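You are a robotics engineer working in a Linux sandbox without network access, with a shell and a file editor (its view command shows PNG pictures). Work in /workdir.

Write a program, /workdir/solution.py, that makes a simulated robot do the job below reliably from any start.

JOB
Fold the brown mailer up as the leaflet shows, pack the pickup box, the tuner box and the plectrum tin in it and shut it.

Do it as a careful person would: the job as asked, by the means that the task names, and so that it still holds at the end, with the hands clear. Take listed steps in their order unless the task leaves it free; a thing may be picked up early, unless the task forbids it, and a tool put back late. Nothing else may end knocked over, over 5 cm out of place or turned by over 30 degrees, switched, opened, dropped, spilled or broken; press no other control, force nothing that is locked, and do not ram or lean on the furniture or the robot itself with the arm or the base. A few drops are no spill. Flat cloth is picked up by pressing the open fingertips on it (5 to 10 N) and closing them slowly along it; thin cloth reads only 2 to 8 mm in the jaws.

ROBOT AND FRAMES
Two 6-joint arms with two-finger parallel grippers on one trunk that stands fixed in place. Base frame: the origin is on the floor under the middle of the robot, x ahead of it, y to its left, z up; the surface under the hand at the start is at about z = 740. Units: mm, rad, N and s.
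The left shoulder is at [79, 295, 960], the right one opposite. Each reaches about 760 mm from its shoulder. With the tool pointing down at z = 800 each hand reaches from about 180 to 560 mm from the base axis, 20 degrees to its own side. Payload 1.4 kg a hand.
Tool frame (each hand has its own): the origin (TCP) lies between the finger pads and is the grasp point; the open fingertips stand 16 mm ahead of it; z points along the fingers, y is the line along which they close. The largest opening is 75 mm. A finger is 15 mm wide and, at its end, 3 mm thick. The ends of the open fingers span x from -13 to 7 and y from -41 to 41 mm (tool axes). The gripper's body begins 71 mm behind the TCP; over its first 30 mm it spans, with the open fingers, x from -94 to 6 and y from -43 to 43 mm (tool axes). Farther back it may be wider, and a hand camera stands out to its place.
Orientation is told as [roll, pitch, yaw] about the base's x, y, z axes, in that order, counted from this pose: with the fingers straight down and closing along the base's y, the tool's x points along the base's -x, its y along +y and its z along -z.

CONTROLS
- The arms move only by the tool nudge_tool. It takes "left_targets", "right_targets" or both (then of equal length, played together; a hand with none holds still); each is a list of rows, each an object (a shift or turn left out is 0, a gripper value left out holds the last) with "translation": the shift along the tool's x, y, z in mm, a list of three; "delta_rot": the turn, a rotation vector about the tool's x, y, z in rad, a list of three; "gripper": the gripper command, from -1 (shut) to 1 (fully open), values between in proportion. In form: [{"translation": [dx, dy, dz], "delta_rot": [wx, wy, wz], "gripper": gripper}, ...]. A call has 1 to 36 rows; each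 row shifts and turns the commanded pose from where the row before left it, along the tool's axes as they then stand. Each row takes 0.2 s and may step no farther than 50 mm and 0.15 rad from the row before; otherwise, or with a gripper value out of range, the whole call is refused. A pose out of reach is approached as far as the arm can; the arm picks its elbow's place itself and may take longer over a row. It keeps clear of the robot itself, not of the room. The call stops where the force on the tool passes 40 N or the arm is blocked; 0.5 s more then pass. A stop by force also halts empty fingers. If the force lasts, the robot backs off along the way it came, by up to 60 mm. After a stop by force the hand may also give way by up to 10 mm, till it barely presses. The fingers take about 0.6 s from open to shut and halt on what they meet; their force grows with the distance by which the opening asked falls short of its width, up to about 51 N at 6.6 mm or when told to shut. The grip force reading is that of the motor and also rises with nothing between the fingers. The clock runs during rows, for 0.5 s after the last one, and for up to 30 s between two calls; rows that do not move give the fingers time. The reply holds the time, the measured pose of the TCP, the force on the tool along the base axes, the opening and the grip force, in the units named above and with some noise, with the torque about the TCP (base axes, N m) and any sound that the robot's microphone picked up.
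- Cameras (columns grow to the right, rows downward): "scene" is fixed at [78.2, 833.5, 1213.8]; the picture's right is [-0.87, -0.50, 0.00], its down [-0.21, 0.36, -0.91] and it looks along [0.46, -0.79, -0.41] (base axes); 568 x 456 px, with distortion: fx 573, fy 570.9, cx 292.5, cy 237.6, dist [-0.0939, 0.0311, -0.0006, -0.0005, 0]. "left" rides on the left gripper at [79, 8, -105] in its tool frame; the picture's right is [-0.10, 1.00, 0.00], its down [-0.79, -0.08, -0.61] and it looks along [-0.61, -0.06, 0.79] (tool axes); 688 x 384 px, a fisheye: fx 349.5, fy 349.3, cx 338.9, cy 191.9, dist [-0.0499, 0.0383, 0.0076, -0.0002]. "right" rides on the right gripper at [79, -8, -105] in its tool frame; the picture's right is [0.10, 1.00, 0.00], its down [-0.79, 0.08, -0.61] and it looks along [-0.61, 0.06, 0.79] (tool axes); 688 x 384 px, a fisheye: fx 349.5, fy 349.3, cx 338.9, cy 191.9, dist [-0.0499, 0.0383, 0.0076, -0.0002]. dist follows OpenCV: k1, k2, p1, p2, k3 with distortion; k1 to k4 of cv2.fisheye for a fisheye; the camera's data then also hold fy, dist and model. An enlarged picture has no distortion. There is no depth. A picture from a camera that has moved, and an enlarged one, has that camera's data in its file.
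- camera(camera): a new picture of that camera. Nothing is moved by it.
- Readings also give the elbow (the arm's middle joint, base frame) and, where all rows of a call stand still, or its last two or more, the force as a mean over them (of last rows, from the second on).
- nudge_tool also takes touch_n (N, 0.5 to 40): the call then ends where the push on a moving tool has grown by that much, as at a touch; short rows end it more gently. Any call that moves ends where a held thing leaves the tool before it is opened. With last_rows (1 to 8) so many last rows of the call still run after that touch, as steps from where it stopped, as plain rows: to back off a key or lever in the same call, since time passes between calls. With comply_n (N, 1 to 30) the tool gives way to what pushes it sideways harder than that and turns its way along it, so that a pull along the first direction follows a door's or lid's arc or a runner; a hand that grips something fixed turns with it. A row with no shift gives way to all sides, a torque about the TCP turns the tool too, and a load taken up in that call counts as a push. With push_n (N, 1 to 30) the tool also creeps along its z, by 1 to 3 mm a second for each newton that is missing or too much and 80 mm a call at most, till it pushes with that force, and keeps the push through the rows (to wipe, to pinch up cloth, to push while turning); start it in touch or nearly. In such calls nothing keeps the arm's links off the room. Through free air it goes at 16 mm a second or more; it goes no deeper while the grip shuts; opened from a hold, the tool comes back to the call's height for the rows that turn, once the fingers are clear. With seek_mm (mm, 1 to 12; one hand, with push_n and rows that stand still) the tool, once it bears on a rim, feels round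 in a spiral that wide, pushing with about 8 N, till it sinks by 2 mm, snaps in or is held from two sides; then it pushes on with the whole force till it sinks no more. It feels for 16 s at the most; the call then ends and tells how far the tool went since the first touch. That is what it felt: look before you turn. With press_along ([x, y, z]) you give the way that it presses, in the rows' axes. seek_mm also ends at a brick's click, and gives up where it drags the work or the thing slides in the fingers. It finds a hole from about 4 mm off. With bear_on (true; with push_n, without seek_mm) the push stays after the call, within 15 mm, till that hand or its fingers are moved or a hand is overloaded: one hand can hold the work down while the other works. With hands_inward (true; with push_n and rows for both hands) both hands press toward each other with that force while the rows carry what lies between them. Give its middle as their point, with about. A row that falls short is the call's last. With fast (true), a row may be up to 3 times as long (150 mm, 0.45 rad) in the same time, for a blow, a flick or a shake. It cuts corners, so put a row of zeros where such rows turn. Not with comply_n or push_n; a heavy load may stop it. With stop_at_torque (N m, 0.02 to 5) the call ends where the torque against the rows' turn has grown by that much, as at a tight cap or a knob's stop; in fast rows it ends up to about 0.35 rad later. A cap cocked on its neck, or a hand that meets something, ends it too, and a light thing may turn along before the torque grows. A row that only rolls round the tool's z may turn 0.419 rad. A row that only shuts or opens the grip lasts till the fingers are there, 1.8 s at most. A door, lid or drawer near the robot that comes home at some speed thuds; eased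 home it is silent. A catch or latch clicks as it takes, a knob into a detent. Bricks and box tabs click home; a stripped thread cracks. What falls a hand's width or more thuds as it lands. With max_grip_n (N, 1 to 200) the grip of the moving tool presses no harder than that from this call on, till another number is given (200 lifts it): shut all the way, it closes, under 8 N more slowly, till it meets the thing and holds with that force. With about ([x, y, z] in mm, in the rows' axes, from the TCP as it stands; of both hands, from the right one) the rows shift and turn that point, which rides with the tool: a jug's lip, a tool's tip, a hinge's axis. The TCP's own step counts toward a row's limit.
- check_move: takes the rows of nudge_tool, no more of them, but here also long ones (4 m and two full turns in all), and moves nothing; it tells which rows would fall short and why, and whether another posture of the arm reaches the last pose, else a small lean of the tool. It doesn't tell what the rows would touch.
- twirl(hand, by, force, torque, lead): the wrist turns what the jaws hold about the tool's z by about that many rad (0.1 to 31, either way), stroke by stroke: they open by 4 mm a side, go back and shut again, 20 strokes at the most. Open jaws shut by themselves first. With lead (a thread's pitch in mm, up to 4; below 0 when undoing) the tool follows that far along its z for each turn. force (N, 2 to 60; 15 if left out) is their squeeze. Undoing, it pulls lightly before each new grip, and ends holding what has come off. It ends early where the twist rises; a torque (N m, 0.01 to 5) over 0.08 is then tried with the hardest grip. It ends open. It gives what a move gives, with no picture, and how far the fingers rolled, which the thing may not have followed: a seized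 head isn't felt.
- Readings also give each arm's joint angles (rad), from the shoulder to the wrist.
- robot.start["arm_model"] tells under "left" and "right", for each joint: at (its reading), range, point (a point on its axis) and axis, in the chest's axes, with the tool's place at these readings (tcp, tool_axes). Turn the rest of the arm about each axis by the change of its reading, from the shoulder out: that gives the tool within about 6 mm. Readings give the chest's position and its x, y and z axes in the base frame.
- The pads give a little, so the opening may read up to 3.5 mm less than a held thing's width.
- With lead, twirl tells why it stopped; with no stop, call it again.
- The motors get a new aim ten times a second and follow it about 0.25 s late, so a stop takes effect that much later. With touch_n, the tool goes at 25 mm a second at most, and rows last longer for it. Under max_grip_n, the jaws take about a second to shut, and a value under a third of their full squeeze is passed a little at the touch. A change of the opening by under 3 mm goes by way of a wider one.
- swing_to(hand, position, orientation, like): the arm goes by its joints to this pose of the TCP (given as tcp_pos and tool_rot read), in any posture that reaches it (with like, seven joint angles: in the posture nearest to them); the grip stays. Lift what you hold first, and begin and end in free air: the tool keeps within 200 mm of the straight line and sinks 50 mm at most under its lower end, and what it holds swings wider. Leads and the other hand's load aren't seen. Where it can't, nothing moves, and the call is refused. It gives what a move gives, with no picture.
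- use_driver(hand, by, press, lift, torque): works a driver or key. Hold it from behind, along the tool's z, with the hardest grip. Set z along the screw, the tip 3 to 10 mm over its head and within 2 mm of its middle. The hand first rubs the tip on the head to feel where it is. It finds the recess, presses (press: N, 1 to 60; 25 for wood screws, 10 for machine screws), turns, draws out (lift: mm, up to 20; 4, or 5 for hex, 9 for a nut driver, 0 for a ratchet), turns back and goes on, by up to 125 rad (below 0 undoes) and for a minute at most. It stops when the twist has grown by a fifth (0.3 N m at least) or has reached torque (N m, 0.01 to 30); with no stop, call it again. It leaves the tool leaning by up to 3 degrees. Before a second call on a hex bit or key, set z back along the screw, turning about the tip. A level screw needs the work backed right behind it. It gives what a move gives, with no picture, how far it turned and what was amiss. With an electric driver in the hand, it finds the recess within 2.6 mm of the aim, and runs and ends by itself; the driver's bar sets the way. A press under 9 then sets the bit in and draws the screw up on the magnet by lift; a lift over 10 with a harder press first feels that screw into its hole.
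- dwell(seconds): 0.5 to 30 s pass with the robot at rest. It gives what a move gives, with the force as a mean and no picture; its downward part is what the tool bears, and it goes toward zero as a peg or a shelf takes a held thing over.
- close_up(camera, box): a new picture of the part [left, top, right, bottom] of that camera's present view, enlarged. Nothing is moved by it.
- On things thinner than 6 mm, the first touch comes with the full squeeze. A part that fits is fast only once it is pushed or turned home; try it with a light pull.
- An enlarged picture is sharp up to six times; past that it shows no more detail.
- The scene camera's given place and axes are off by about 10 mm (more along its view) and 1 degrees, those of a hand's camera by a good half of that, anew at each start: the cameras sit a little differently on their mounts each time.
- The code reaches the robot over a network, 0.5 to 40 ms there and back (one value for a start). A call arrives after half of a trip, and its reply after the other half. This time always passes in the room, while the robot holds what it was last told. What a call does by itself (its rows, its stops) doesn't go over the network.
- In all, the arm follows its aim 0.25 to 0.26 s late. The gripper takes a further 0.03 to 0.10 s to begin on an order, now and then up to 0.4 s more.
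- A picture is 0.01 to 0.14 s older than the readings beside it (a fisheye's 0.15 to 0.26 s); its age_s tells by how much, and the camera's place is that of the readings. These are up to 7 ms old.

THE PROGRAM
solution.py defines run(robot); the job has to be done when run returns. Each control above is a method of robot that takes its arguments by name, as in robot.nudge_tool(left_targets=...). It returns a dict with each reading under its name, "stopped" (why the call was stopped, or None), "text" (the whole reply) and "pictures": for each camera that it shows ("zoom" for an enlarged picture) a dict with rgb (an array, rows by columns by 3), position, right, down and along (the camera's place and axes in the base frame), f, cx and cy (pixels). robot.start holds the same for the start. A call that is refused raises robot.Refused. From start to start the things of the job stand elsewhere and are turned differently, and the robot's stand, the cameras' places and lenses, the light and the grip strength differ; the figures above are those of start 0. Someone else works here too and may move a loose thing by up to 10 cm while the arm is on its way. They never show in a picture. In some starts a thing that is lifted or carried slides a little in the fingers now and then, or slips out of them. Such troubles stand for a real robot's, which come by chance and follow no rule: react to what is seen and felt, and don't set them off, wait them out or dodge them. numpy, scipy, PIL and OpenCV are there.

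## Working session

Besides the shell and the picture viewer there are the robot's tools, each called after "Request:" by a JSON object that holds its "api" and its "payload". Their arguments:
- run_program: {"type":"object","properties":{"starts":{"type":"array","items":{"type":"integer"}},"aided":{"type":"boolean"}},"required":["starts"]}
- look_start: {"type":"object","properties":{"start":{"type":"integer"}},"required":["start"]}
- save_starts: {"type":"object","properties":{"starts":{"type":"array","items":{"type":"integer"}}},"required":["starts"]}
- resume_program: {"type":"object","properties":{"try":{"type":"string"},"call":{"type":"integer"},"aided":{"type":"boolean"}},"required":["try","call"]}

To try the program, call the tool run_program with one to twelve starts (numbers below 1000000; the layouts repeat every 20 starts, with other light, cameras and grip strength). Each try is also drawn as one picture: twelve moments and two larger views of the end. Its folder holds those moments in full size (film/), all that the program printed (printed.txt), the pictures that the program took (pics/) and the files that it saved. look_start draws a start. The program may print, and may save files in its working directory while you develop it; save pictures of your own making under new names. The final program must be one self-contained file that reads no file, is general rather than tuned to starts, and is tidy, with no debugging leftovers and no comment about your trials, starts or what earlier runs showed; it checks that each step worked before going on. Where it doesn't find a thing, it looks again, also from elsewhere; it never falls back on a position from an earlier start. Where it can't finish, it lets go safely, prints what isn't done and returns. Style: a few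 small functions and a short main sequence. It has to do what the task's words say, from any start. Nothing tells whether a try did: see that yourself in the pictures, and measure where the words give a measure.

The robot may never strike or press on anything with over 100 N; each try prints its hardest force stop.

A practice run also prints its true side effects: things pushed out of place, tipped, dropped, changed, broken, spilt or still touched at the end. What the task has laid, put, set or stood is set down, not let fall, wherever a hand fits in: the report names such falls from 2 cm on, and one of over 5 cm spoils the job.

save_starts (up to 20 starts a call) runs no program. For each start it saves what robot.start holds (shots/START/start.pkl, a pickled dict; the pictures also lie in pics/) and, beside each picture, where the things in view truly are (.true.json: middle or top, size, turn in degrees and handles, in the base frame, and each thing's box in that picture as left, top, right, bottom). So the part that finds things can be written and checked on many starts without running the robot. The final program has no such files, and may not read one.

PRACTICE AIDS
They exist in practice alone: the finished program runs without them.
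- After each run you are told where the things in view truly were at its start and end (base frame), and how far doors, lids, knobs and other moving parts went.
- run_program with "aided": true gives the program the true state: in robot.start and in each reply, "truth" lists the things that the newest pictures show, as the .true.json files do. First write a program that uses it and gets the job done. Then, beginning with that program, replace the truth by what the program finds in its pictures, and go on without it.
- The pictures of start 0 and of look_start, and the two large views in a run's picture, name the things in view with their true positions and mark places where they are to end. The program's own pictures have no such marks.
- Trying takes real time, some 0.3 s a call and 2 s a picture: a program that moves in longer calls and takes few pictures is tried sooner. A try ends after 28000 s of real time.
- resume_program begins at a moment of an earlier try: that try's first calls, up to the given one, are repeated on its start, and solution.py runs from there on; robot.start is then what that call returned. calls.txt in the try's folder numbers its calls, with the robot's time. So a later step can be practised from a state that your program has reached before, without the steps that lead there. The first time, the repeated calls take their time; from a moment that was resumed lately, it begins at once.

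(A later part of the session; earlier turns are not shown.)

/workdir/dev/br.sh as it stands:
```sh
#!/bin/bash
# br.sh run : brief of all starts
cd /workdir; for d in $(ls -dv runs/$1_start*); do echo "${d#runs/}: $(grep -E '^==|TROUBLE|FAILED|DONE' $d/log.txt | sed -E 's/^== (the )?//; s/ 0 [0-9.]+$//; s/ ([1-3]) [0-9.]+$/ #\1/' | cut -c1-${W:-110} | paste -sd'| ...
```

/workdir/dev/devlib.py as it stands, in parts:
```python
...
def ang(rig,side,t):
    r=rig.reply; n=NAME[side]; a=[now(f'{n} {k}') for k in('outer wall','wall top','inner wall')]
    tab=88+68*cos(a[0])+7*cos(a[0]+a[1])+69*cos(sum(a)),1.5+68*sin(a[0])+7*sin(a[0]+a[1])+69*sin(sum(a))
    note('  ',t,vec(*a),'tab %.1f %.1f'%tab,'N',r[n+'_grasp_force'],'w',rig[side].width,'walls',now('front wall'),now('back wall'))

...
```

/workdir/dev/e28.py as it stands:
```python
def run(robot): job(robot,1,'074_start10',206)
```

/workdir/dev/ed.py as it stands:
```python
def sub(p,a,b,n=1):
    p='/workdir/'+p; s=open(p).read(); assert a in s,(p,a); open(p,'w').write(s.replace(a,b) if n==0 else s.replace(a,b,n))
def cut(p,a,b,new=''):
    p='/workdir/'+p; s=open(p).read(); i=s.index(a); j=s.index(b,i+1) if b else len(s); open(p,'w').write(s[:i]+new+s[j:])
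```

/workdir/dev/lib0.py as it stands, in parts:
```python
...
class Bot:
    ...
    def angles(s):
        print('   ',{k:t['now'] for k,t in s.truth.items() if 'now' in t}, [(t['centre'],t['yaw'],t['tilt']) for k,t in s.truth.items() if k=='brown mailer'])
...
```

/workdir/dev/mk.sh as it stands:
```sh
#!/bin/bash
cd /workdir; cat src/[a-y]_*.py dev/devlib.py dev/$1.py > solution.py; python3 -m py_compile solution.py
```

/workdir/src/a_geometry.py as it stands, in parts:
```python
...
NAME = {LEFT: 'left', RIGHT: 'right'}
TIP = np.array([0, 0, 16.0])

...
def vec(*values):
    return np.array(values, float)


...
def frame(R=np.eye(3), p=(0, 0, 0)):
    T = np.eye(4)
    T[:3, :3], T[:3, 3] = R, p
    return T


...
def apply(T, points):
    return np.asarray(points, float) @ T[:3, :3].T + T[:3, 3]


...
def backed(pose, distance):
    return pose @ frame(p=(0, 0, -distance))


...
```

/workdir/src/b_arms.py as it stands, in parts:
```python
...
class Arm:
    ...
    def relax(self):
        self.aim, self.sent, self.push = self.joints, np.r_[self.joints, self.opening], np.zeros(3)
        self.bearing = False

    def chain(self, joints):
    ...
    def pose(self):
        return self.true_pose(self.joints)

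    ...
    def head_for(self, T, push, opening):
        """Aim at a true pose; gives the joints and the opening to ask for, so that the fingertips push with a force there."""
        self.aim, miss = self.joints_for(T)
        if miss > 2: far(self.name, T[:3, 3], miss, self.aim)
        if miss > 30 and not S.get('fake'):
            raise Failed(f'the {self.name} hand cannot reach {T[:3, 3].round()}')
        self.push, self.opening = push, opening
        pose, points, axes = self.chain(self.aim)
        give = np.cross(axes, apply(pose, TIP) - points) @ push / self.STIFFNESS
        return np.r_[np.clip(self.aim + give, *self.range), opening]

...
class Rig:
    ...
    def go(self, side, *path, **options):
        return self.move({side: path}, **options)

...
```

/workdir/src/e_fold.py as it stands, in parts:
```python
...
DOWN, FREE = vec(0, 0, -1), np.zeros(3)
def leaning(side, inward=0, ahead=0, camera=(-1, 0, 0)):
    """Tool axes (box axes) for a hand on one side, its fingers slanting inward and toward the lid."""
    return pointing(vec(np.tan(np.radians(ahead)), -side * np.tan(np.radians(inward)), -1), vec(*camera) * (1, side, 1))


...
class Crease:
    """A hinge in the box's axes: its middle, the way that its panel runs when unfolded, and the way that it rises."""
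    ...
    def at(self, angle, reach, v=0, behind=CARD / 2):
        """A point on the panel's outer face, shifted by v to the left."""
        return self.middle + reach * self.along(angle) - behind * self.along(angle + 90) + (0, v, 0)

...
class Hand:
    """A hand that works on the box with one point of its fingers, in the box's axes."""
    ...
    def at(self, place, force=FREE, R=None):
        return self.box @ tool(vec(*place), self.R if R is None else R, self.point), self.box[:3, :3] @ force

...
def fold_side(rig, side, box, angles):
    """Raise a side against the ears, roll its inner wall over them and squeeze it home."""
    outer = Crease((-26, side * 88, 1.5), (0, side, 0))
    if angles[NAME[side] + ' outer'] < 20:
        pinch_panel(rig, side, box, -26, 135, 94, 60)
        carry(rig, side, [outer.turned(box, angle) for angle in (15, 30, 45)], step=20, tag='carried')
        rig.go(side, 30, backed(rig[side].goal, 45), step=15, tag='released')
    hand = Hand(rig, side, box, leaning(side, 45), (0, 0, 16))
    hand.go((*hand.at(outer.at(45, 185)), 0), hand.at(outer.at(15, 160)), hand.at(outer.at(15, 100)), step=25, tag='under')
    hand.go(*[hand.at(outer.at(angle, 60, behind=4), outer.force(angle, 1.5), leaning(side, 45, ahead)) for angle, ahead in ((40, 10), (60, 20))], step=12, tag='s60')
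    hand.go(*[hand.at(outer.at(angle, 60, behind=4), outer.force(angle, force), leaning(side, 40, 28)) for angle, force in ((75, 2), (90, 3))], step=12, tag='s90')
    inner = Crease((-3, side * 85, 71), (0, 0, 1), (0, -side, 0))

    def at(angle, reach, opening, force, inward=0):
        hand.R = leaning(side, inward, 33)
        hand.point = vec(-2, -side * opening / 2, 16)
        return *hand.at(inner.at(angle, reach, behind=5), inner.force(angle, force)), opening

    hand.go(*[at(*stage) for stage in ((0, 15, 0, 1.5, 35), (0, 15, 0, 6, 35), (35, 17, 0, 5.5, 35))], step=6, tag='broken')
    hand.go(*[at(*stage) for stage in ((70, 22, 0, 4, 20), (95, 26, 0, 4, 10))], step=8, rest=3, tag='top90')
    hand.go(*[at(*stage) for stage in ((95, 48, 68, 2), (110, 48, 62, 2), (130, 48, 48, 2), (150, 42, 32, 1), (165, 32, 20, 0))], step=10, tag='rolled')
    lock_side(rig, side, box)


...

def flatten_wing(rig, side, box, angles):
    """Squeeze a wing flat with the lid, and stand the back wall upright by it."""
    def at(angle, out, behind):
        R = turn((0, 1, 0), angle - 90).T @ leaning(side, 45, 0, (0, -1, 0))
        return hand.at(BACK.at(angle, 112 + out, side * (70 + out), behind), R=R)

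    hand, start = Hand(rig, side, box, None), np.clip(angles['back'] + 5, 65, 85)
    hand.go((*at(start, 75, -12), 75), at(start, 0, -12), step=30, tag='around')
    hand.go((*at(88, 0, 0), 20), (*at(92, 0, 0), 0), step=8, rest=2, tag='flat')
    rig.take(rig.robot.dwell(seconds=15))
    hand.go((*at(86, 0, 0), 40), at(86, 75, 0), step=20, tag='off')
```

```bash
cd /workdir && cat runs/075_start10/printed.txt | tail; grep -vE 'pic|FAR' runs/075_start10/log.txt | cut -c1-170
```

```text
== the right side 0 542.2
   mark 206
[207] l:-71,40,47 e-1,1,3 F0,-1,1 w56 bm@384,-3,741,-1,0 tb@556,-234,748,269,0 pt@461,-264,748,-89,0 lfe=88 lbe=80 rfe=100 bw=65 rlw=42 rbe=92
[208]grip l:-53,40,47 e-1,-0,3 F-0,1,1 w2 bm@385,-1,742,0,0 fw=90 bw=68
[209]hold l:-59,44,41 e-7,4,-3 F-0,-1,18 w2 
[211]look [379.8   4.2   1. ] f=90 b=68 lfe=88 lbe=80 rfe=100 rbe=92 rw=42
[212]around r:73,-68,112 e-1,2,-0 F4,-0,-0 w75 
[213]flat r:48,-70,111 e-0,0,-2 F0,-2,0 w3 bm@385,-1,742,1,0 rlw=1 bw=91
[215]off r:64,-143,184 e-0,2,-4 F-2,-1,-0 w40 rlw=13 bw=83
[217]look [379.8   4.2   2. ] f=90 b=83 lfe=88 lbe=80 rfe=100 rbe=92 rw=13
[220]in r:-26,-220,13 e2,1,5 F-1,-8,3 w24 
[221]pried r:-29,-161,98 e-1,12,6 F-1,-0,-0 w24 riw=19 rwt=-2
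[222]let r:-27,-224,18 e1,2,4 F-0,0,1 w24 
[223] r:-26,-181,59 e2,-0,-2 F2,-1,-1 w24 riw=30 rwt=5 row=13
[224]pinch r:-26,-190,52 e0,-2,-2 F-2,0,0 w2 bm@385,0,742,1,1
[225]carried r:-26,-124,108 e-0,-3,-0 F-4,-3,-1 w2 bm@385,0,743,1,1 riw=26 fw=91 row=60
[226]released r:-26,-122,152 e0,-1,-2 F-1,-1,-1 w30 bm@385,0,742,1,0 riw=20 rwt=1
[227]under r:-24,-186,26 e2,-1,1 F1,-0,-0 w0 row=23
[228]s60 r:-23,-121,52 e3,1,1 F2,-1,-0 w0 row=60
[229]s90 r:-26,-91,61 e-0,1,-1 F-1,-2,2 w0 row=91
[230]broken r:-11,-87,80 e-6,-8,-6 F-1,-8,4 w0 bm@386,0,741,1,0 rwt=10 rfe=113 rbe=96
[231]top90 r:-11,-86,79 e-6,-26,7 F-5,-7,15 w0 rwt=12 rfe=117
[232]rolled r:-1,-81,40 e3,1,0 F-1,-1,-0 w20 bm@386,1,742,1,0 riw=79 rwt=84 rfe=91 rbe=90
[233]top r:-6,-84,48 e-1,1,-6 F1,1,-3 w16 bm@385,0,743,1,1 rwt=80 riw=87
[234]squeeze r:-7,-85,49 e-2,-1,-5 F1,1,-1 w9 bm@385,0,743,1,2 rwt=69 riw=111
   squeezed [ 90.   68.7 111.3] tab 81.5 3.0 N 31.7 w 8.6 walls 91.1 81.5
[235]x r:-6,-85,50 e-1,0,-4 F0,-5,2 w11 bm@386,1,743,1,1 rwt=76 riw=104
   lean-12 [ 90.4  76.4 103.8] tab 81.4 2.1 N 39.2 w 11.0 walls 91.1 81.5
[236]x r:-5,-84,55 e-0,2,1 F1,-5,4 w12 heard: click bm@386,1,745,1,2 rwt=81 riw=99 low=3
   lean-18 [90.4 81.4 98.9] tab 81.4 1.5 N 50.0 w 12.4 walls 91.1 81.6
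[237] r:-5,-85,53 e-1,-1,-1 F0,0,0 w11 bm@385,1,742,1,1 rwt=74 riw=105 low=1
   loose [ 89.8  74.4 104.8] tab 80.3 2.4 N 0.1 w 11.2 walls 90.8 81.7
[238]low r:28,-85,32 e0,-0,2 F-1,-0,2 w9 bm@386,1,742,1,0
   low [ 90.1  74.5 105.7] tab 81.5 2.4 N 24.7 w 9.0 walls 90.1 81.7
[239]body r:29,-85,24 e1,-0,9 F-4,-4,9 w9 bm@386,1,741,1,0
   body [ 90.3  75.3 104.9] tab 81.5 2.2 N 23.8 w 8.9 walls 90.1 81.7
[240]body r:27,-85,21 e-1,-0,6 F-2,-1,16 w9 riw=102 rwt=78
   body [ 90.3  78.  102.3] tab 81.5 1.9 N 6.6 w 9.3 walls 89.9 81.8
[241]body r:22,-88,15 e-6,-3,0 F-0,-1,24 w9 riw=99 rwt=82
   body [90.3 81.6 98.7] tab 81.4 1.5 N 5.6 w 9.3 walls 89.9 82.1
   open [89.9 82.1 97.3] tab 80.3 1.5 N 0.2 w 30.6 walls 90.0 82.4
[244]off r:-31,-82,74 e2,3,0 F1,1,-1 w30 bm@386,1,742,1,0
   off [89.6 82.1 97.3] tab 80.3 1.5 N 0.1 w 30.5 walls 90.1 82.4
[246] l:-52,48,47 e-2,1,3 F-0,0,-2 w2 bm@385,0,742,1,0
[247] l:-54,48,46 e-1,1,2 F0,0,-1 w36 bm@385,0,741,1,0
[251]look [379.8   5.2   2. ] f=90 b=82 lfe=88 lbe=79 rfe=90 rbe=89 ro=90 rt=82 ri=97 rw=13
== the left side 0 649.4
   mark 251
[253]grip r:-54,-40,44 e-2,-0,0 F-1,-2,-0 w3 bm@384,0,742,1,1
[254]hold r:-58,-45,39 e-6,-4,-5 F1,-1,19 w3 bm@384,0,741,1,0
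[255] l:-45,172,165 e-1,-0,0 F1,0,0 w75 bm@384,0,742,1,0
[256]look [378.8   5.2   2. ] f=90 b=82 lfe=88 lbe=79 rfe=90 rbe=89 ro=90 rt=82 ri=97 rw=13
[257]around l:53,71,116 e3,1,2 F-1,1,0 w75 
[258]flat l:51,71,113 e3,1,-1 F0,1,0 w2 l=2 bw=89
[260]off l:65,145,184 e1,-0,-4 F2,0,-2 w40 bm@384,-1,742,1,0
[262]look [378.8   4.2   2. ] f=91 b=89 lfe=88 lbe=79 rfe=90 rbe=90 ro=90 rt=82 ri=97 rw=13
[265]in l:-29,219,12 e-1,-1,3 F-0,7,4 w25 
[266]pried l:-28,167,96 e0,-6,5 F1,2,-0 w24 liw=37 lwt=25 low=14
[267]let l:-28,226,18 e-0,-0,4 F-0,-1,1 w24 liw=13 lwt=6 low=0
[268] l:-29,180,59 e-1,0,-2 F1,1,-1 w24 liw=21 lwt=14 low=13
[269]pinch l:-28,190,53 e-2,2,-1 F1,-0,1 w2 liw=18 low=15
[270]carried l:-28,124,109 e-3,3,-0 F-4,2,-2 w2 bm@384,-1,741,1,0 lwt=12 low=60
[271]released l:-28,121,152 e-2,-0,-2 F-0,1,-1 w30 bm@384,-1,742,1,0 bw=87 liw=15
[272]under l:-25,184,28 e1,-1,2 F3,1,-1 w0 lwt=8 low=23
[273]s60 l:-26,121,53 e0,-1,1 F1,2,-2 w0 low=60 lbe=85
[274]s90 l:-27,91,62 e-1,-1,1 F-3,3,0 w0 lfe=90 low=90 lbe=90
[275]broken l:-9,72,92 e-4,-7,4 F-1,2,2 w0 liw=28 lwt=21
[276]top90 l:-9,63,71 e-5,4,-1 F-0,-0,4 w0 bm@384,-1,741,1,0 lwt=72 liw=32
[277]rolled l:-1,89,43 e3,7,3 F0,0,0 w20 lfe=94 liw=29 lbe=94 low=14 lwt=120
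[278]top l:-5,87,55 e-0,3,1 F-0,1,-0 w16 liw=27 low=20 lwt=111
[279]squeeze l:-3,86,60 e1,1,6 F0,1,1 w6 lfe=91 liw=25 lbe=91
   squeezed [ 20.6 111.3  24.7] tab 83.7 58.0 N 1.0 w 5.6 walls 90.8 86.7
[280]x l:-4,85,59 e0,-0,5 F-2,3,4 w6 
   lean-12 [ 20.3 111.3  25. ] tab 83.8 57.7 N 1.1 w 5.6 walls 90.9 86.7
[281]x l:-8,89,53 e-3,3,-2 F-1,3,1 w5 bm@384,-2,742,1,0 lfe=83 lbe=80 liw=15 lwt=62
   lean-18 [20.5 62.4 15.2] tab 142.8 100.6 N 2.6 w 4.9 walls 90.9 86.7
[282]x l:-9,89,53 e-4,3,-1 F-1,2,2 w6 bm@384,-2,741,1,0
   lean-24 [20.5 62.4 15.2] tab 142.8 100.6 N 6.1 w 6.0 walls 90.9 86.7
[283] l:-6,84,54 e-2,-1,-0 F1,-1,0 w12 bm@384,-2,742,1,0 lfe=88 low=24
   loose [23.6 62.3 15.2] tab 137.5 103.4 N 0.0 w 11.6 walls 90.9 86.7
[284]low l:28,81,33 e0,-3,3 F0,-0,0 w9 lbe=69 low=21
   low [21.1 62.  15.2] tab 142.3 101.2 N 0.1 w 8.6 walls 91.0 86.7
[285]body l:29,81,19 e1,-4,4 F1,-0,1 w9 bm@384,-2,741,1,0 lfe=90 bw=85
   body [21.1 61.9 15.2] tab 142.5 101.2 N 0.0 w 8.6 walls 91.0 84.9
[286]body l:23,81,12 e-4,-3,-3 F1,-1,11 w9 lbe=67
   body [20.4 61.9 15.2] tab 143.7 100.5 N 0.1 w 8.6 walls 91.0 84.9
[287]body l:16,82,6 e-11,-2,-8 F3,-3,20 w9 bm@384,-1,742,1,0
   body [20.3 61.9 15.2] tab 143.8 100.5 N 0.0 w 8.6 walls 91.0 84.9
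[289] l:29,80,18 e1,-4,3 F1,-2,-1 w30 bm@384,-1,741,1,0 lbe=55 lfe=88 low=15 bw=83
   open [14.7 61.4 15.2] tab 153.9 94.5 N 0.1 w 29.6 walls 91.1 83.3
[290]off l:-33,84,74 e-0,-0,-0 F-0,0,-0 w30 bm@384,-1,742,1,0
   off [14.8 61.4 15.2] tab 153.7 94.6 N 0.1 w 29.7 walls 91.1 83.3
[293] r:-52,-39,44 e1,0,0 F1,-0,-0 w37 bm@384,-1,741,1,0 l=1
[297]look [378.8   4.2   2. ] f=91 b=83 lfe=88 lbe=55 lo=15 lt=61 li=15 rfe=90 rbe=89 ro=90 rt=82 ri=98 rw=13
== the left side 1 756.2
   mark 297
[299]grip r:-54,-43,42 e-2,-3,-2 F-1,-1,0 w2 bm@382,-1,742,1,0
[300]hold r:-59,-47,37 e-7,-7,-7 F0,0,19 w2 
[302]look [376.8   4.1   2. ] f=91 b=83 lfe=88 lbe=55 lo=15 lt=61 li=15 rfe=90 rbe=89 ro=90 rt=82 ri=98 rw=13
[305]in l:-36,205,15 e-8,-15,6 F2,1,-1 w24 
```

```bash
cd /workdir
dev/py - <<'E'
from ed import *
cut('src/e_fold.py',"    hand.go(*[at(*stage) for stage in ((0, 15, 0, 1.5, 35)","def flatten_wing",'''    hand.go(*[at(*stage) for stage in ((0, 48, 0, 1.5, 35), (30, 48, 30, 1.5, 20), (60, 48, 60, 2, 5), (90, 48, 68, 2), (110, 48, 62, 2),
                                       (130, 48, 48, 2), (150, 42, 32, 1), (165, 32, 20, 0))], step=10, tag='rolled')
    lock_side(rig, side, box)


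def lock_side(rig, side, box):
    """Keep the double wall shut with the fingertips and press its top down with the palm till the tab clicks."""
    hand, clicks = Hand(rig, side, box, leaning(side, 0, 46)), rig.clicks
    hand.go((*hand.at((28, side * 84.5, 34)), 16), 9, step=8, tag='low'); ang(rig, side, 'low')
    rig[side].contact = PALM
    hand.go(hand.at((28, side * 84.5, 23)), step=4, tag='body'); ang(rig, side, 'body')
    for force in (10, 20, 29):
        hand.go(force * DOWN, step=4, tag='body'); ang(rig, side, 'body')
    hand.go(11, tag='eased'); ang(rig, side, 'body')
    hand.go(FREE, 30, step=10); ang(rig, side, 'open')
    rig[side].contact = TIP
    hand.go(backed(rig[side].goal, 70), frame(p=(0, 0, 35)) @ backed(rig[side].goal, 70), step=15, tag='off'); ang(rig, side, 'off')


''')
sub('src/a_geometry.py',"TIP = np.array([0, 0, 16.0])","TIP, PALM = np.array([0, 0, 16.0]), np.array([4, 0, -62.0])")
sub('src/b_arms.py',"        self.bearing = False\n","        self.bearing, self.contact = False, TIP\n")
sub('src/b_arms.py',"apply(pose, TIP) - points","apply(pose, self.contact) - points")
sub('src/e_fold.py',"    if angles[NAME[side] + ' outer'] < 20:","    if sum(angles[f'{NAME[side]} {part}'] for part in ('outer', 'top', 'inner')) < 30:")
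E
echo "def run(robot): job(robot,1,'074_start10',206,tries=1)" > dev/e28.py; dev/mk.sh e28; python3 dev/dry.py 0
```

```text
0 lane 20 t 823 calls 283 shutting the/c126:r12
```

Request:
{"api": "resume_program", "payload": {"try": "074_start10", "call": 206, "aided": true}}

```text
start 10: the program ran to its end; ended at 739 s after 80 calls; force stops 0; side effects: none; picture: runs/076_start10/film.png
truly, at the start (base frame, mm): brown mailer middle [395.0, 80.0, 741.0], turned -104.0 degrees; pickup box middle [557.0, 276.0, 749.0], turned -118.0 degrees; brown mailer inside top [399.0, 79.0, 743.0], turned -104.0 degrees; tuner box middle [462.0, -190.0, 748.0], turned -165.0 degrees; plectrum tin middle [612.0, -156.0, 748.0], turned 160.0 degrees; brown mailer front wall middle [313.0, 100.0, 741.0], turned to 0.0 degrees (shut 90.0, open 0.0); brown mailer left front ear middle [339.0, 204.0, 741.0], turned to -0.0 degrees (shut 90.0, open 0.0); yellow power lead middle [335.0, -475.0, 743.0]; brown mailer left outer wall middle [424.0, 199.0, 741.0], turned to -0.0 degrees (shut 90.0, open 0.0); brown mailer right front ear middle [288.0, -5.0, 741.0], turned to -0.0 degrees (shut 90.0, open 0.0); red patch lead middle [334.0, -355.0, 743.0]; brown mailer left wall top middle [433.0, 235.0, 741.0], turned to -0.0 degrees (shut 90.0, open 0.0); yellow plug middle [423.0, -445.0, 745.0], turned -90.0 degrees; brown mailer right outer wall middle [366.0, -39.0, 741.0], turned to -0.0 degrees (shut 90.0, open 0.0); brown mailer back wall middle [479.0, 59.0, 741.0], turned to -0.0 degrees (shut 90.0, open 0.0); yellow plug middle [423.0, -505.0, 745.0], turned -90.0 degrees
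truly, at the end (base frame, mm): brown mailer middle [387.0, 0.0, 741.0], turned -89.0 degrees; pickup box middle [557.0, 276.0, 749.0], turned -118.0 degrees; brown mailer inside top [391.0, 0.0, 743.0], turned -89.0 degrees; tuner box middle [556.0, -234.0, 748.0], turned 179.0 degrees; plectrum tin middle [461.0, -264.0, 748.0], turned -179.0 degrees; brown mailer left wall top middle [386.0, 131.0, 798.0], turned to 37.8 degrees (shut 90.0, open 0.0); brown mailer left inner wall middle [386.0, 100.0, 812.0], turned to 72.8 degrees (shut 90.0, open 0.0); brown mailer right lid wing middle [442.0, -100.0, 859.0], turned to 13.1 degrees (shut 90.0, open 0.0); brown mailer left lid wing middle [445.0, 103.0, 859.0], turned to 1.2 degrees (shut 90.0, open 0.0); brown mailer right wall top middle [388.0, -85.0, 810.0], turned to 87.4 degrees (shut 90.0, open 0.0); brown mailer left outer wall middle [386.0, 110.0, 768.0], turned to 51.0 degrees (shut 90.0, open 0.0); brown mailer left front ear middle [358.0, 86.0, 774.0], turned to 88.2 degrees (shut 90.0, open 0.0); brown mailer right outer wall middle [388.0, -88.0, 776.0], turned to 89.6 degrees (shut 90.0, open 0.0); brown mailer right inner wall middle [388.0, -81.0, 777.0], turned to 92.0 degrees (shut 90.0, open 0.0); brown mailer left back ear middle [418.0, 88.0, 776.0], turned to 82.7 degrees (shut 90.0, open 0.0); brown mailer right back ear middle [419.0, -85.0, 776.0], turned to 89.4 degrees (shut 90.0, open 0.0)
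truly, parts that move: brown mailer front wall turns from 90 (shut) to 0 (open) degrees: 0 at the start, 0 to 138.5 on the way, 91.1 at the end; brown mailer left front ear turns from 90 (shut) to 0 (open) degrees: -0 at the start, -7.2 to 147.5 on the way, 88.2 at the end; brown mailer left outer wall turns from 90 (shut) to 0 (open) degrees: -0 at the start, -0 to 90.4 on the way, 51 at the end; brown mailer right front ear turns from 90 (shut) to 0 (open) degrees: -0 at the start, -7.2 to 165.8 on the way, 89.5 at the end; brown mailer left wall top turns from 90 (shut) to 0 (open) degrees: -0 at the start, -0 to 69.2 on the way, 37.8 at the end; brown mailer right outer wall turns from 90 (shut) to 0 (open) degrees: -0 at the start, -0 to 90.6 on the way, 89.6 at the end; brown mailer back wall turns from 90 (shut) to 0 (open) degrees: -0 at the start, -0.1 to 141.1 on the way, 85.6 at the end; brown mailer left inner wall turns from 90 (shut) to 0 (open) degrees: -0 at the start, -0 to 135.7 on the way, 72.8 at the end
```

```bash
cd /workdir && grep -vE 'pic|FAR' runs/076_start10/log.txt | cut -c1-170 | grep -A16 -E 'rolled'
```

```text
[230]rolled r:-3,-81,41 e2,1,0 F1,1,0 w21 riw=131 rwt=28 rfe=92 rbe=90
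   [231] left the tool
[232]low r:15,-87,30 e-13,-3,-4 F-7,-3,5 w9 bm@389,1,741,2,0 riw=120 rfe=90 rwt=60
   low [ 90.4  59.8 119.8] tab 81.5 4.0 N 7.7 w 9.1 walls 90.1 82.3
[233]body r:22,-87,23 e-6,-2,1 F-5,1,7 w9 riw=116 rwt=64
   body [ 90.3  64.  115.8] tab 81.5 3.5 N 6.5 w 9.0 walls 90.0 82.3
[234]body r:20,-87,21 e-8,-2,-1 F-5,-1,15 w9 riw=113 rwt=67
   body [ 90.3  67.  112.9] tab 81.4 3.2 N 7.1 w 9.0 walls 90.0 82.3
[235]body r:19,-87,18 e-9,-2,-4 F-5,1,23 w9 heard: click riw=100 rwt=80
   body [ 89.7  80.2 100.1] tab 81.5 1.7 N 7.6 w 9.1 walls 89.9 82.3
[236]body r:13,-91,11 e-14,-6,-11 F-1,0,28 w9 riw=96 rwt=84
   body [89.7 84.4 96. ] tab 81.5 1.2 N 8.0 w 9.4 walls 89.9 82.4
[237]eased r:13,-90,11 e-14,-5,-12 F-1,1,26 w11 riw=92 rwt=88
   body [89.6 87.8 92.5] tab 81.4 0.8 N 0.2 w 11.1 walls 89.9 82.6
[238] r:27,-84,24 e-1,0,1 F-1,-1,1 w31 bm@389,1,742,2,0
   open [89.6 88.2 91.2] tab 80.3 0.8 N 0.0 w 30.8 walls 90.0 82.9
[239]off r:-22,-85,101 e1,-1,-5 F0,-1,-0 w31 
--
[270]rolled l:-4,80,41 e0,-2,1 F1,0,1 w21 liw=136 lwt=22
[271]low l:11,85,34 e-16,0,0 F-6,2,6 w10 bm@390,-3,741,-2,0 liw=122 lwt=57
   low [ 90.4  56.6 121.5] tab 79.8 4.3 N 5.5 w 10.1 walls 90.7 86.3
[272]body l:19,84,25 e-9,-0,2 F-4,1,7 w10 lwt=58
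   body [ 90.4  58.3 120.8] tab 80.9 4.1 N 6.0 w 10.1 walls 90.7 86.3
[273]body l:19,84,19 e-9,-1,-4 F-1,-2,8 w10 bm@391,-3,741,-2,0 liw=119 lwt=60
   body [ 90.4  60.2 119.4] tab 81.4 3.9 N 2.6 w 9.5 walls 90.7 86.3
[274]body l:15,84,15 e-12,-0,-8 F-2,-2,17 w10 liw=116 lwt=64
   body [ 90.2  64.  115.8] tab 81.5 3.5 N 3.6 w 9.6 walls 90.7 86.3
[275]body l:11,86,11 e-16,2,-12 F-1,-3,23 w10 liw=114 lwt=66
   body [ 90.1  66.  113.9] tab 81.5 3.3 N 3.3 w 9.6 walls 90.5 86.3
[276]eased l:10,85,10 e-17,1,-13 F-1,-3,23 w12 liw=109 lwt=69
   body [ 90.2  69.2 108.9] tab 79.2 3.0 N 3.9 w 11.5 walls 90.1 86.3
[277] l:21,80,22 e-7,-5,-1 F-4,0,1 w30 liw=104 lwt=60
   open [ 89.1  59.7 104.5] tab 63.3 7.0 N 0.3 w 30.5 walls 90.2 86.3
[278]off l:-23,86,106 e-1,1,-1 F0,-0,-1 w30 bm@389,-2,742,0,0 liw=73 lwt=38 lfe=88 low=51
   off [51.2 37.9 72.9] tab 65.1 82.8 N 0.1 w 30.5 walls 91.1 86.3
```

```bash
cd /workdir && dev/py - <<'E'
from ed import *
sub('src/e_fold.py',"""    hand.go((*hand.at((28, side * 84.5, 34)), 16), 9, step=8, tag='low'); ang(rig, side, 'low')
""","""    hand.go(hand.at((12, side * 83, 48)), (*hand.at((35, side * 84.5, 46)), 18), 9.3, step=8, tag='low'); ang(rig, side, 'low')
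""")
sub('src/e_fold.py',"hand.at((28, side * 84.5, 23))","hand.at((35, side * 84.5, 30))")
sub('src/a_geometry.py',"np.array([4, 0, -62.0])","np.array([14, 0, -60.0])")
E
dev/mk.sh e28; python3 dev/dry.py 0
```

```text
0 lane 20 t 825 calls 283 shutting the/c126:r12
```

Request:
{"api": "resume_program", "payload": {"try": "074_start10", "call": 206, "aided": true}}

```text
start 10: the program ran to its end; ended at 747 s after 83 calls; force stops 0; side effects: none; picture: runs/077_start10/film.png
truly, at the start (base frame, mm): brown mailer middle [395.0, 80.0, 741.0], turned -104.0 degrees; pickup box middle [557.0, 276.0, 749.0], turned -118.0 degrees; brown mailer inside top [399.0, 79.0, 743.0], turned -104.0 degrees; tuner box middle [462.0, -190.0, 748.0], turned -165.0 degrees; plectrum tin middle [612.0, -156.0, 748.0], turned 160.0 degrees; brown mailer front wall middle [313.0, 100.0, 741.0], turned to 0.0 degrees (shut 90.0, open 0.0); brown mailer left front ear middle [339.0, 204.0, 741.0], turned to -0.0 degrees (shut 90.0, open 0.0); yellow power lead middle [335.0, -475.0, 743.0]; brown mailer left outer wall middle [424.0, 199.0, 741.0], turned to -0.0 degrees (shut 90.0, open 0.0); brown mailer right front ear middle [288.0, -5.0, 741.0], turned to -0.0 degrees (shut 90.0, open 0.0); red patch lead middle [334.0, -355.0, 743.0]; brown mailer left wall top middle [433.0, 235.0, 741.0], turned to -0.0 degrees (shut 90.0, open 0.0); yellow plug middle [423.0, -445.0, 745.0], turned -90.0 degrees; brown mailer right outer wall middle [366.0, -39.0, 741.0], turned to -0.0 degrees (shut 90.0, open 0.0); brown mailer back wall middle [479.0, 59.0, 741.0], turned to -0.0 degrees (shut 90.0, open 0.0); yellow plug middle [423.0, -505.0, 745.0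], turned -90.0 degrees
truly, at the end (base frame, mm): brown mailer middle [391.0, -1.0, 741.0], turned -89.0 degrees; pickup box middle [557.0, 276.0, 749.0], turned -118.0 degrees; brown mailer inside top [395.0, -1.0, 743.0], turned -89.0 degrees; tuner box middle [556.0, -234.0, 748.0], turned 179.0 degrees; plectrum tin middle [461.0, -264.0, 748.0], turned -179.0 degrees; brown mailer left wall top middle [390.0, 130.0, 798.0], turned to 38.0 degrees (shut 90.0, open 0.0); brown mailer left inner wall middle [390.0, 98.0, 811.0], turned to 73.9 degrees (shut 90.0, open 0.0); brown mailer left lid wing middle [449.0, 102.0, 859.0], turned to 1.1 degrees (shut 90.0, open 0.0); brown mailer right lid wing middle [446.0, -101.0, 859.0], turned to 13.2 degrees (shut 90.0, open 0.0); brown mailer right wall top middle [392.0, -86.0, 810.0], turned to 86.1 degrees (shut 90.0, open 0.0); brown mailer left outer wall middle [390.0, 109.0, 768.0], turned to 51.4 degrees (shut 90.0, open 0.0); brown mailer left front ear middle [361.0, 84.0, 774.0], turned to 88.2 degrees (shut 90.0, open 0.0); brown mailer right outer wall middle [392.0, -89.0, 776.0], turned to 89.6 degrees (shut 90.0, open 0.0); brown mailer right inner wall middle [392.0, -82.0, 777.0], turned to 93.3 degrees (shut 90.0, open 0.0); brown mailer left back ear middle [421.0, 87.0, 776.0], turned to 82.9 degrees (shut 90.0, open 0.0); brown mailer right back ear middle [423.0, -85.0, 776.0], turned to 89.5 degrees (shut 90.0, open 0.0)
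truly, parts that move: brown mailer front wall turns from 90 (shut) to 0 (open) degrees: 0 at the start, 0 to 90.8 on the way, 90.1 at the end; brown mailer left front ear turns from 90 (shut) to 0 (open) degrees: -0 at the start, -0 to 90.1 on the way, 88.2 at the end; brown mailer left outer wall turns from 90 (shut) to 0 (open) degrees: -0 at the start, -0 to 90.4 on the way, 51.4 at the end; brown mailer right front ear turns from 90 (shut) to 0 (open) degrees: -0 at the start, -0 to 100.2 on the way, 89.4 at the end; brown mailer left wall top turns from 90 (shut) to 0 (open) degrees: -0 at the start, -0 to 69.2 on the way, 38 at the end; brown mailer right outer wall turns from 90 (shut) to 0 (open) degrees: -0 at the start, -0 to 90.6 on the way, 89.6 at the end; brown mailer back wall turns from 90 (shut) to 0 (open) degrees: -0 at the start, -0 to 90.9 on the way, 85.7 at the end; brown mailer right lid wing turns from 90 (shut) to 0 (open) degrees: 42.2 at the start, 1.2 to 42.2 on the way, 13.2 at the end
```

```bash
cd /workdir && grep -vE 'pic|FAR' runs/077_start10/log.txt | cut -c1-170 | grep -A15 -E 'rolled'; dev/br.sh 077
```

```text
[230]rolled r:-3,-81,41 e1,1,1 F-1,-0,0 w21 bm@386,-1,741,1,0 riw=132 rwt=27 rfe=92 rbe=90
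[231]low r:13,-85,38 e-22,-0,-8 F-8,-2,5 w11 bm@391,3,741,4,0 riw=124 rfe=90 rwt=53
   low [ 90.4  52.9 123.5] tab 78.1 4.8 N 10.5 w 10.7 walls 89.9 82.2
[232]body r:23,-85,28 e-12,0,-2 F-5,-1,4 w9 bm@392,3,741,4,0 riw=120 rwt=59
   body [ 90.4  58.8 120.5] tab 81.2 4.1 N 5.9 w 9.3 walls 89.9 82.2
   [233] left the tool
[234]body r:22,-87,21 e-12,-2,-8 F-3,-0,11 w9 bm@392,1,741,3,0 riw=119 rwt=61
   body [ 90.4  61.  118.6] tab 81.4 3.8 N 4.0 w 9.4 walls 89.9 82.3
[235]body r:21,-87,19 e-13,-2,-10 F-2,1,20 w9 riw=114 rwt=66
   body [ 90.1  65.9 114. ] tab 81.5 3.3 N 4.3 w 9.4 walls 89.8 82.3
[236]body r:16,-90,11 e-19,-5,-18 F-2,1,26 w10 heard: click riw=98 rwt=83
   body [89.7 82.8 97.6] tab 81.5 1.4 N 6.0 w 9.6 walls 89.7 82.3
[237]eased r:17,-89,13 e-18,-4,-16 F-3,2,25 w11 riw=93 rwt=87
   body [89.5 86.7 92.7] tab 80.3 1.0 N 0.1 w 11.3 walls 89.6 82.5
[238] r:34,-83,26 e-1,2,-4 F1,2,-2 w31 bm@392,1,742,3,0
   open [89.6 86.8 92.5] tab 80.2 1.0 N 0.2 w 30.7 walls 89.7 82.7
--
[270]rolled l:-5,79,41 e-0,-3,0 F-0,0,-0 w20 bm@388,-1,741,1,0 liw=135 lwt=24
   [271] left the tool
[272]low l:23,84,39 e-12,-0,-7 F-3,2,1 w11 bm@390,-1,741,0,0 liw=125 lwt=49
   low [ 90.4  49.3 125.3] tab 76.2 5.3 N 13.5 w 11.3 walls 90.2 86.3
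[273]body l:28,84,32 e-7,-0,2 F-5,2,5 w10 liw=122 lwt=56
   body [ 90.4  56.5 121.6] tab 79.9 4.3 N 7.1 w 9.8 walls 90.2 86.3
   [274] left the tool
[275]body l:26,85,21 e-9,1,-9 F2,-1,5 w9 bm@390,0,741,1,0 liw=119 lwt=60
   body [ 90.4  60.4 119.2] tab 81.4 3.9 N 4.0 w 9.2 walls 90.2 85.8
[276]body l:23,86,17 e-11,2,-12 F1,-2,15 w9 
   body [ 90.3  61.3 118.3] tab 81.4 3.8 N 3.5 w 9.1 walls 90.2 85.8
[277]body l:20,88,13 e-15,3,-17 F0,-4,21 w9 liw=111 lwt=69
   body [ 90.   68.9 111.1] tab 81.5 3.0 N 3.8 w 9.2 walls 90.2 85.8
[278]eased l:19,87,12 e-15,3,-17 F0,-1,23 w11 liw=109
   body [ 90.3  69.2 108.7] tab 78.9 3.0 N 3.1 w 11.2 walls 90.2 85.8
   [279] left the tool
077_start10: right side|left side|FAILED the left side 747.1
```

```bash
cd /workdir && dev/py - <<'E'
from ed import *
cut('src/e_fold.py',"    inner = Crease((-3, side * 85, 71)","def flatten_wing",'''    inner = Crease((0, side * 85, 71), (0, 0, 1), (0, -side, 0))

    def at(angle, reach, opening, force, inward=0, onward=1):
        hand.R = leaning(side, inward, 33 + 13 * onward)
        hand.point = vec(-2, -side * opening / 2, 16)
        return *hand.at(inner.at(angle, reach, behind=5) + (30 * onward - 3, 0, 0), inner.force(angle, force)), opening

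    hand.go(*[at(*stage) for stage in ((0, 26, 0, 1.5, 35, 0), (0, 24, 0, 5, 35, 0), (30, 24, 0, 5, 30, 0), (60, 28, 0, 4, 20, 0))], step=8, tag='broken')
    hand.go(*[at(*stage) for stage in ((55, 48, 60, 2, 5), (90, 48, 68, 2), (110, 48, 62, 2), (130, 48, 48, 2), (150, 44, 32, 1), (168, 38, 18, 0))],
            step=10, tag='rolled')
    lock_side(rig, side, box)


def lock_side(rig, side, box):
    """Keep the double wall shut with the fingertips and press its top down with the palm till the tab clicks."""
    hand, clicks = Hand(rig, side, box, leaning(side, 0, 46)), rig.clicks
    hand.go((*hand.at((28, side * 84.5, 24)), 12), 9.3, step=6, tag='low'); ang(rig, side, 'low')
    rig[side].contact = PALM
    hand.go(12 * DOWN, step=4, tag='body'); ang(rig, side, 'body')
    for force in (20, 29):
        hand.go((), rest=8, push_n=force, press_along=(-rig[side].pose[2, :3]).tolist(), tag='push'); ang(rig, side, 'body')
    hand.go(11, tag='eased'); ang(rig, side, 'body')
    rig[side].relax()
    hand.go(30, step=10); ang(rig, side, 'open')
    hand.go(backed(rig[side].goal, 70), frame(p=(0, 0, 35)) @ backed(rig[side].goal, 70), step=15, tag='off'); ang(rig, side, 'off')


''')
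sub('src/a_geometry.py',"np.array([14, 0, -60.0])","np.array([5, 0, -65.0])")
E
dev/mk.sh e28; python3 dev/dry.py 0 3
```

```text
0 lane 20 t 823 calls 283 shutting the/c126:r12
3 lane 15 t 829 calls 294 shutting the/c126:r14
```

Request:
{"api": "resume_program", "payload": {"try": "074_start10", "call": 206, "aided": true}}

```text
start 10: the program ran to its end; ended at 641 s after 40 calls; force stops 0; side effects: none; picture: runs/078_start10/film.png
truly, at the start (base frame, mm): brown mailer middle [395.0, 80.0, 741.0], turned -104.0 degrees; pickup box middle [557.0, 276.0, 749.0], turned -118.0 degrees; brown mailer inside top [399.0, 79.0, 743.0], turned -104.0 degrees; tuner box middle [462.0, -190.0, 748.0], turned -165.0 degrees; plectrum tin middle [612.0, -156.0, 748.0], turned 160.0 degrees; brown mailer front wall middle [313.0, 100.0, 741.0], turned to 0.0 degrees (shut 90.0, open 0.0); brown mailer left front ear middle [339.0, 204.0, 741.0], turned to -0.0 degrees (shut 90.0, open 0.0); yellow power lead middle [335.0, -475.0, 743.0]; brown mailer left outer wall middle [424.0, 199.0, 741.0], turned to -0.0 degrees (shut 90.0, open 0.0); brown mailer right front ear middle [288.0, -5.0, 741.0], turned to -0.0 degrees (shut 90.0, open 0.0); red patch lead middle [334.0, -355.0, 743.0]; brown mailer left wall top middle [433.0, 235.0, 741.0], turned to -0.0 degrees (shut 90.0, open 0.0); yellow plug middle [423.0, -445.0, 745.0], turned -90.0 degrees; brown mailer right outer wall middle [366.0, -39.0, 741.0], turned to -0.0 degrees (shut 90.0, open 0.0); brown mailer back wall middle [479.0, 59.0, 741.0], turned to -0.0 degrees (shut 90.0, open 0.0); yellow plug middle [423.0, -505.0, 745.0], turned -90.0 degrees
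truly, at the end (base frame, mm): brown mailer middle [386.0, 0.0, 741.0], turned -90.0 degrees; pickup box middle [557.0, 276.0, 749.0], turned -118.0 degrees; brown mailer inside top [390.0, 0.0, 743.0], turned -90.0 degrees; tuner box middle [556.0, -234.0, 748.0], turned 179.0 degrees; plectrum tin middle [461.0, -264.0, 748.0], turned -179.0 degrees; brown mailer right inner wall middle [386.0, -164.0, 791.0], turned to 54.7 degrees (shut 90.0, open 0.0); brown mailer right lid wing middle [469.0, -102.0, 855.0], turned to 13.1 degrees (shut 90.0, open 0.0); brown mailer left front ear middle [353.0, 85.0, 777.0], turned to 88.0 degrees (shut 90.0, open 0.0); brown mailer right wall top middle [386.0, -158.0, 756.0], turned to 18.8 degrees (shut 90.0, open 0.0); brown mailer right front ear middle [353.0, -81.0, 777.0], turned to 99.6 degrees (shut 90.0, open 0.0); brown mailer left lid wing middle [474.0, 102.0, 853.0], turned to 1.1 degrees (shut 90.0, open 0.0); brown mailer left wall top middle [386.0, 160.0, 742.0], turned to 0.0 degrees (shut 90.0, open 0.0); brown mailer left inner wall middle [386.0, 196.0, 742.0], turned to 0.0 degrees (shut 90.0, open 0.0); brown mailer right outer wall middle [386.0, -122.0, 748.0], turned to 11.0 degrees (shut 90.0, open 0.0); brown mailer right back ear middle [427.0, -91.0, 779.0], turned to 74.3 degrees (shut 90.0, open 0.0); brown mailer left back ear middle [427.0, 89.0, 779.0], turned to 79.4 degrees (shut 90.0, open 0.0)
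truly, parts that move: brown mailer front wall turns from 90 (shut) to 0 (open) degrees: 0 at the start, 0 to 90 on the way, 82.8 at the end; brown mailer left front ear turns from 90 (shut) to 0 (open) degrees: -0 at the start, -0 to 88.1 on the way, 88 at the end; brown mailer left outer wall turns from 90 (shut) to 0 (open) degrees: -0 at the start, -0 to 0.4 on the way, 0.3 at the end; brown mailer right front ear turns from 90 (shut) to 0 (open) degrees: -0 at the start, -0 to 100.7 on the way, 99.6 at the end; brown mailer left wall top turns from 90 (shut) to 0 (open) degrees: -0 at the start, -0 to -0 on the way, 0 at the end; brown mailer right outer wall turns from 90 (shut) to 0 (open) degrees: -0 at the start, -0.2 to 90.6 on the way, 11 at the end; brown mailer back wall turns from 90 (shut) to 0 (open) degrees: -0 at the start, -0 to 90.9 on the way, 71.6 at the end; brown mailer right lid wing turns from 90 (shut) to 0 (open) degrees: 42.2 at the start, 1.1 to 42.2 on the way, 13.1 at the end
```

```bash
cd /workdir && grep -vE 'pic|FAR' runs/078_start10/log.txt | cut -c1-170 | grep -A15 -E 'broken'; dev/br.sh 078
```

```text
[230]broken r:-8,-59,88 e-3,3,-0 F-2,-3,3 w0 bm@387,-1,741,1,0 riw=51 rwt=24
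[231]rolled r:27,-131,36 e1,-47,3 F1,-6,4 w19 bm@387,1,741,1,0 riw=24 rwt=93 rbe=33 row=6 bw=76
[232]low r:27,-138,31 e-1,-50,7 F-4,-8,11 w11 riw=22 row=-0 rbe=63
   low [-0.1 92.4 21.7] tab 127.7 71.4 N 9.5 w 11.1 walls 89.8 76.4
[233]body r:26,-140,26 e-2,-52,1 F-2,-6,15 w11 riw=26 rwt=88
   body [-0.2 88.4 25.8] tab 128.2 71.3 N 8.9 w 10.6 walls 89.8 76.4
[234]push r:27,-142,21 e-1,-54,-4 F-3,-6,20 w11 bm@387,1,742,1,0
   body [-0.2 87.1 27.3] tab 128.1 71.2 N 9.1 w 10.6 walls 89.8 76.4
[235]push r:28,-147,13 e-0,-58,-12 F-3,-6,26 w12 riw=118 rwt=-1
   body [ -0.2  -0.7 118.3] tab 131.2 62.4 N 12.1 w 11.6 walls 89.9 76.4
[236]eased r:28,-147,14 e-0,-58,-11 F-3,-6,29 w13 riw=115
   body [ -0.1  -1.2 115.4] tab 134.8 64.2 N 7.0 w 12.6 walls 90.0 76.4
[237] r:29,-139,12 e1,8,-1 F-2,-4,24 w31 bm@387,2,742,1,0 riw=113 rbe=74
   open [ -0.1  -0.6 112.6] tab 137.3 65.3 N 4.8 w 30.9 walls 90.0 76.4
[238]off r:-49,-111,49 e-24,14,-41 F1,-1,-1 w30 bm@379,-1,742,-3,0 riw=87 row=11 rwt=46 bw=71
   off [10.8 45.9 86.6] tab 103.3 61.3 N 0.3 w 29.6 walls 90.0 71.3
078_start10: right side|FAILED the right side 640.9
```

```bash
cd /workdir
dev/py - <<'E'
from ed import *
cut('src/e_fold.py',"    hand.go(*[at(*stage) for stage in ((0, 26, 0, 1.5, 35, 0)","    lock_side(rig, side, box)",'''    hand.go(*[at(*stage) for stage in ((0, 48, 0, 1.5, 35, 0), (30, 48, 30, 1.5, 24, .5), (60, 48, 70, 2, 18), (90, 48, 74, 2, 18))], step=10, tag='half')
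    hand.go(*[at(*stage) for stage in ((110, 48, 66, 2, 16), (130, 48, 50, 2, 7), (150, 44, 32, 1), (168, 38, 18, 0))], step=10, tag='rolled')
''')
E
dev/mk.sh e28; python3 dev/dry.py 0 3
```

```text
0 lane 20 t 821 calls 283 shutting the/c126:r12
3 lane 15 t 827 calls 294 shutting the/c126:r14
```

Request:
{"api": "resume_program", "payload": {"try": "074_start10", "call": 206, "aided": true}}

```text
start 10: the program ran to its end; ended at 812 s after 136 calls; force stops 0; side effects: none; picture: runs/079_start10/film.png
truly, at the start (base frame, mm): brown mailer middle [395.0, 80.0, 741.0], turned -104.0 degrees; pickup box middle [557.0, 276.0, 749.0], turned -118.0 degrees; brown mailer inside top [399.0, 79.0, 743.0], turned -104.0 degrees; tuner box middle [462.0, -190.0, 748.0], turned -165.0 degrees; plectrum tin middle [612.0, -156.0, 748.0], turned 160.0 degrees; brown mailer front wall middle [313.0, 100.0, 741.0], turned to 0.0 degrees (shut 90.0, open 0.0); brown mailer left front ear middle [339.0, 204.0, 741.0], turned to -0.0 degrees (shut 90.0, open 0.0); yellow power lead middle [335.0, -475.0, 743.0]; brown mailer left outer wall middle [424.0, 199.0, 741.0], turned to -0.0 degrees (shut 90.0, open 0.0); brown mailer right front ear middle [288.0, -5.0, 741.0], turned to -0.0 degrees (shut 90.0, open 0.0); red patch lead middle [334.0, -355.0, 743.0]; brown mailer left wall top middle [433.0, 235.0, 741.0], turned to -0.0 degrees (shut 90.0, open 0.0); yellow plug middle [423.0, -445.0, 745.0], turned -90.0 degrees; brown mailer right outer wall middle [366.0, -39.0, 741.0], turned to -0.0 degrees (shut 90.0, open 0.0); brown mailer back wall middle [479.0, 59.0, 741.0], turned to -0.0 degrees (shut 90.0, open 0.0); yellow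 plug middle [423.0, -505.0, 745.0], turned -90.0 degrees
truly, at the end (base frame, mm): brown mailer middle [372.0, 1.0, 741.0], turned -89.0 degrees; pickup box middle [387.0, -1.0, 752.0], turned 90.0 degrees; brown mailer inside top [376.0, 1.0, 743.0], turned -89.0 degrees; tuner box middle [385.0, 3.0, 769.0], turned -91.0 degrees; plectrum tin middle [385.0, 4.0, 786.0], turned -87.0 degrees; brown mailer left lid wing middle [433.0, 105.0, 858.0], turned to 1.0 degrees (shut 90.0, open 0.0); brown mailer right lid wing middle [433.0, -99.0, 859.0], turned to 13.1 degrees (shut 90.0, open 0.0); brown mailer left wall top middle [370.0, 86.0, 810.0], turned to 87.0 degrees (shut 90.0, open 0.0); brown mailer right wall top middle [374.0, -84.0, 810.0], turned to 85.2 degrees (shut 90.0, open 0.0); brown mailer left outer wall middle [370.0, 90.0, 776.0], turned to 89.6 degrees (shut 90.0, open 0.0); brown mailer right outer wall middle [374.0, -87.0, 776.0], turned to 89.6 degrees (shut 90.0, open 0.0); brown mailer left inner wall middle [370.0, 83.0, 777.0], turned to 92.4 degrees (shut 90.0, open 0.0); brown mailer right inner wall middle [374.0, -80.0, 777.0], turned to 94.1 degrees (shut 90.0, open 0.0); brown mailer left back ear middle [402.0, 87.0, 776.0], turned to 89.4 degrees (shut 90.0, open 0.0); brown mailer right back ear middle [406.0, -83.0, 776.0], turned to 89.4 degrees (shut 90.0, open 0.0); brown mailer tuck flap middle [444.0, 3.0, 939.0], turned to 0.0 degrees (shut 90.0, open 0.0)
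truly, parts that move: brown mailer front wall turns from 90 (shut) to 0 (open) degrees: 0 at the start, 0 to 91.3 on the way, 89.8 at the end; brown mailer left front ear turns from 90 (shut) to 0 (open) degrees: -0 at the start, -0 to 90.3 on the way, 89.4 at the end; brown mailer left outer wall turns from 90 (shut) to 0 (open) degrees: -0 at the start, -0 to 90.4 on the way, 89.6 at the end; brown mailer right front ear turns from 90 (shut) to 0 (open) degrees: -0 at the start, -0 to 99.9 on the way, 89.5 at the end; brown mailer left wall top turns from 90 (shut) to 0 (open) degrees: -0 at the start, -0 to 91.4 on the way, 87 at the end; brown mailer right outer wall turns from 90 (shut) to 0 (open) degrees: -0 at the start, -0 to 90.6 on the way, 89.6 at the end; brown mailer back wall turns from 90 (shut) to 0 (open) degrees: -0 at the start, -0 to 90.9 on the way, 83.8 at the end; brown mailer right lid wing turns from 90 (shut) to 0 (open) degrees: 42.2 at the start, 1.1 to 42.2 on the way, 13.1 at the end
```

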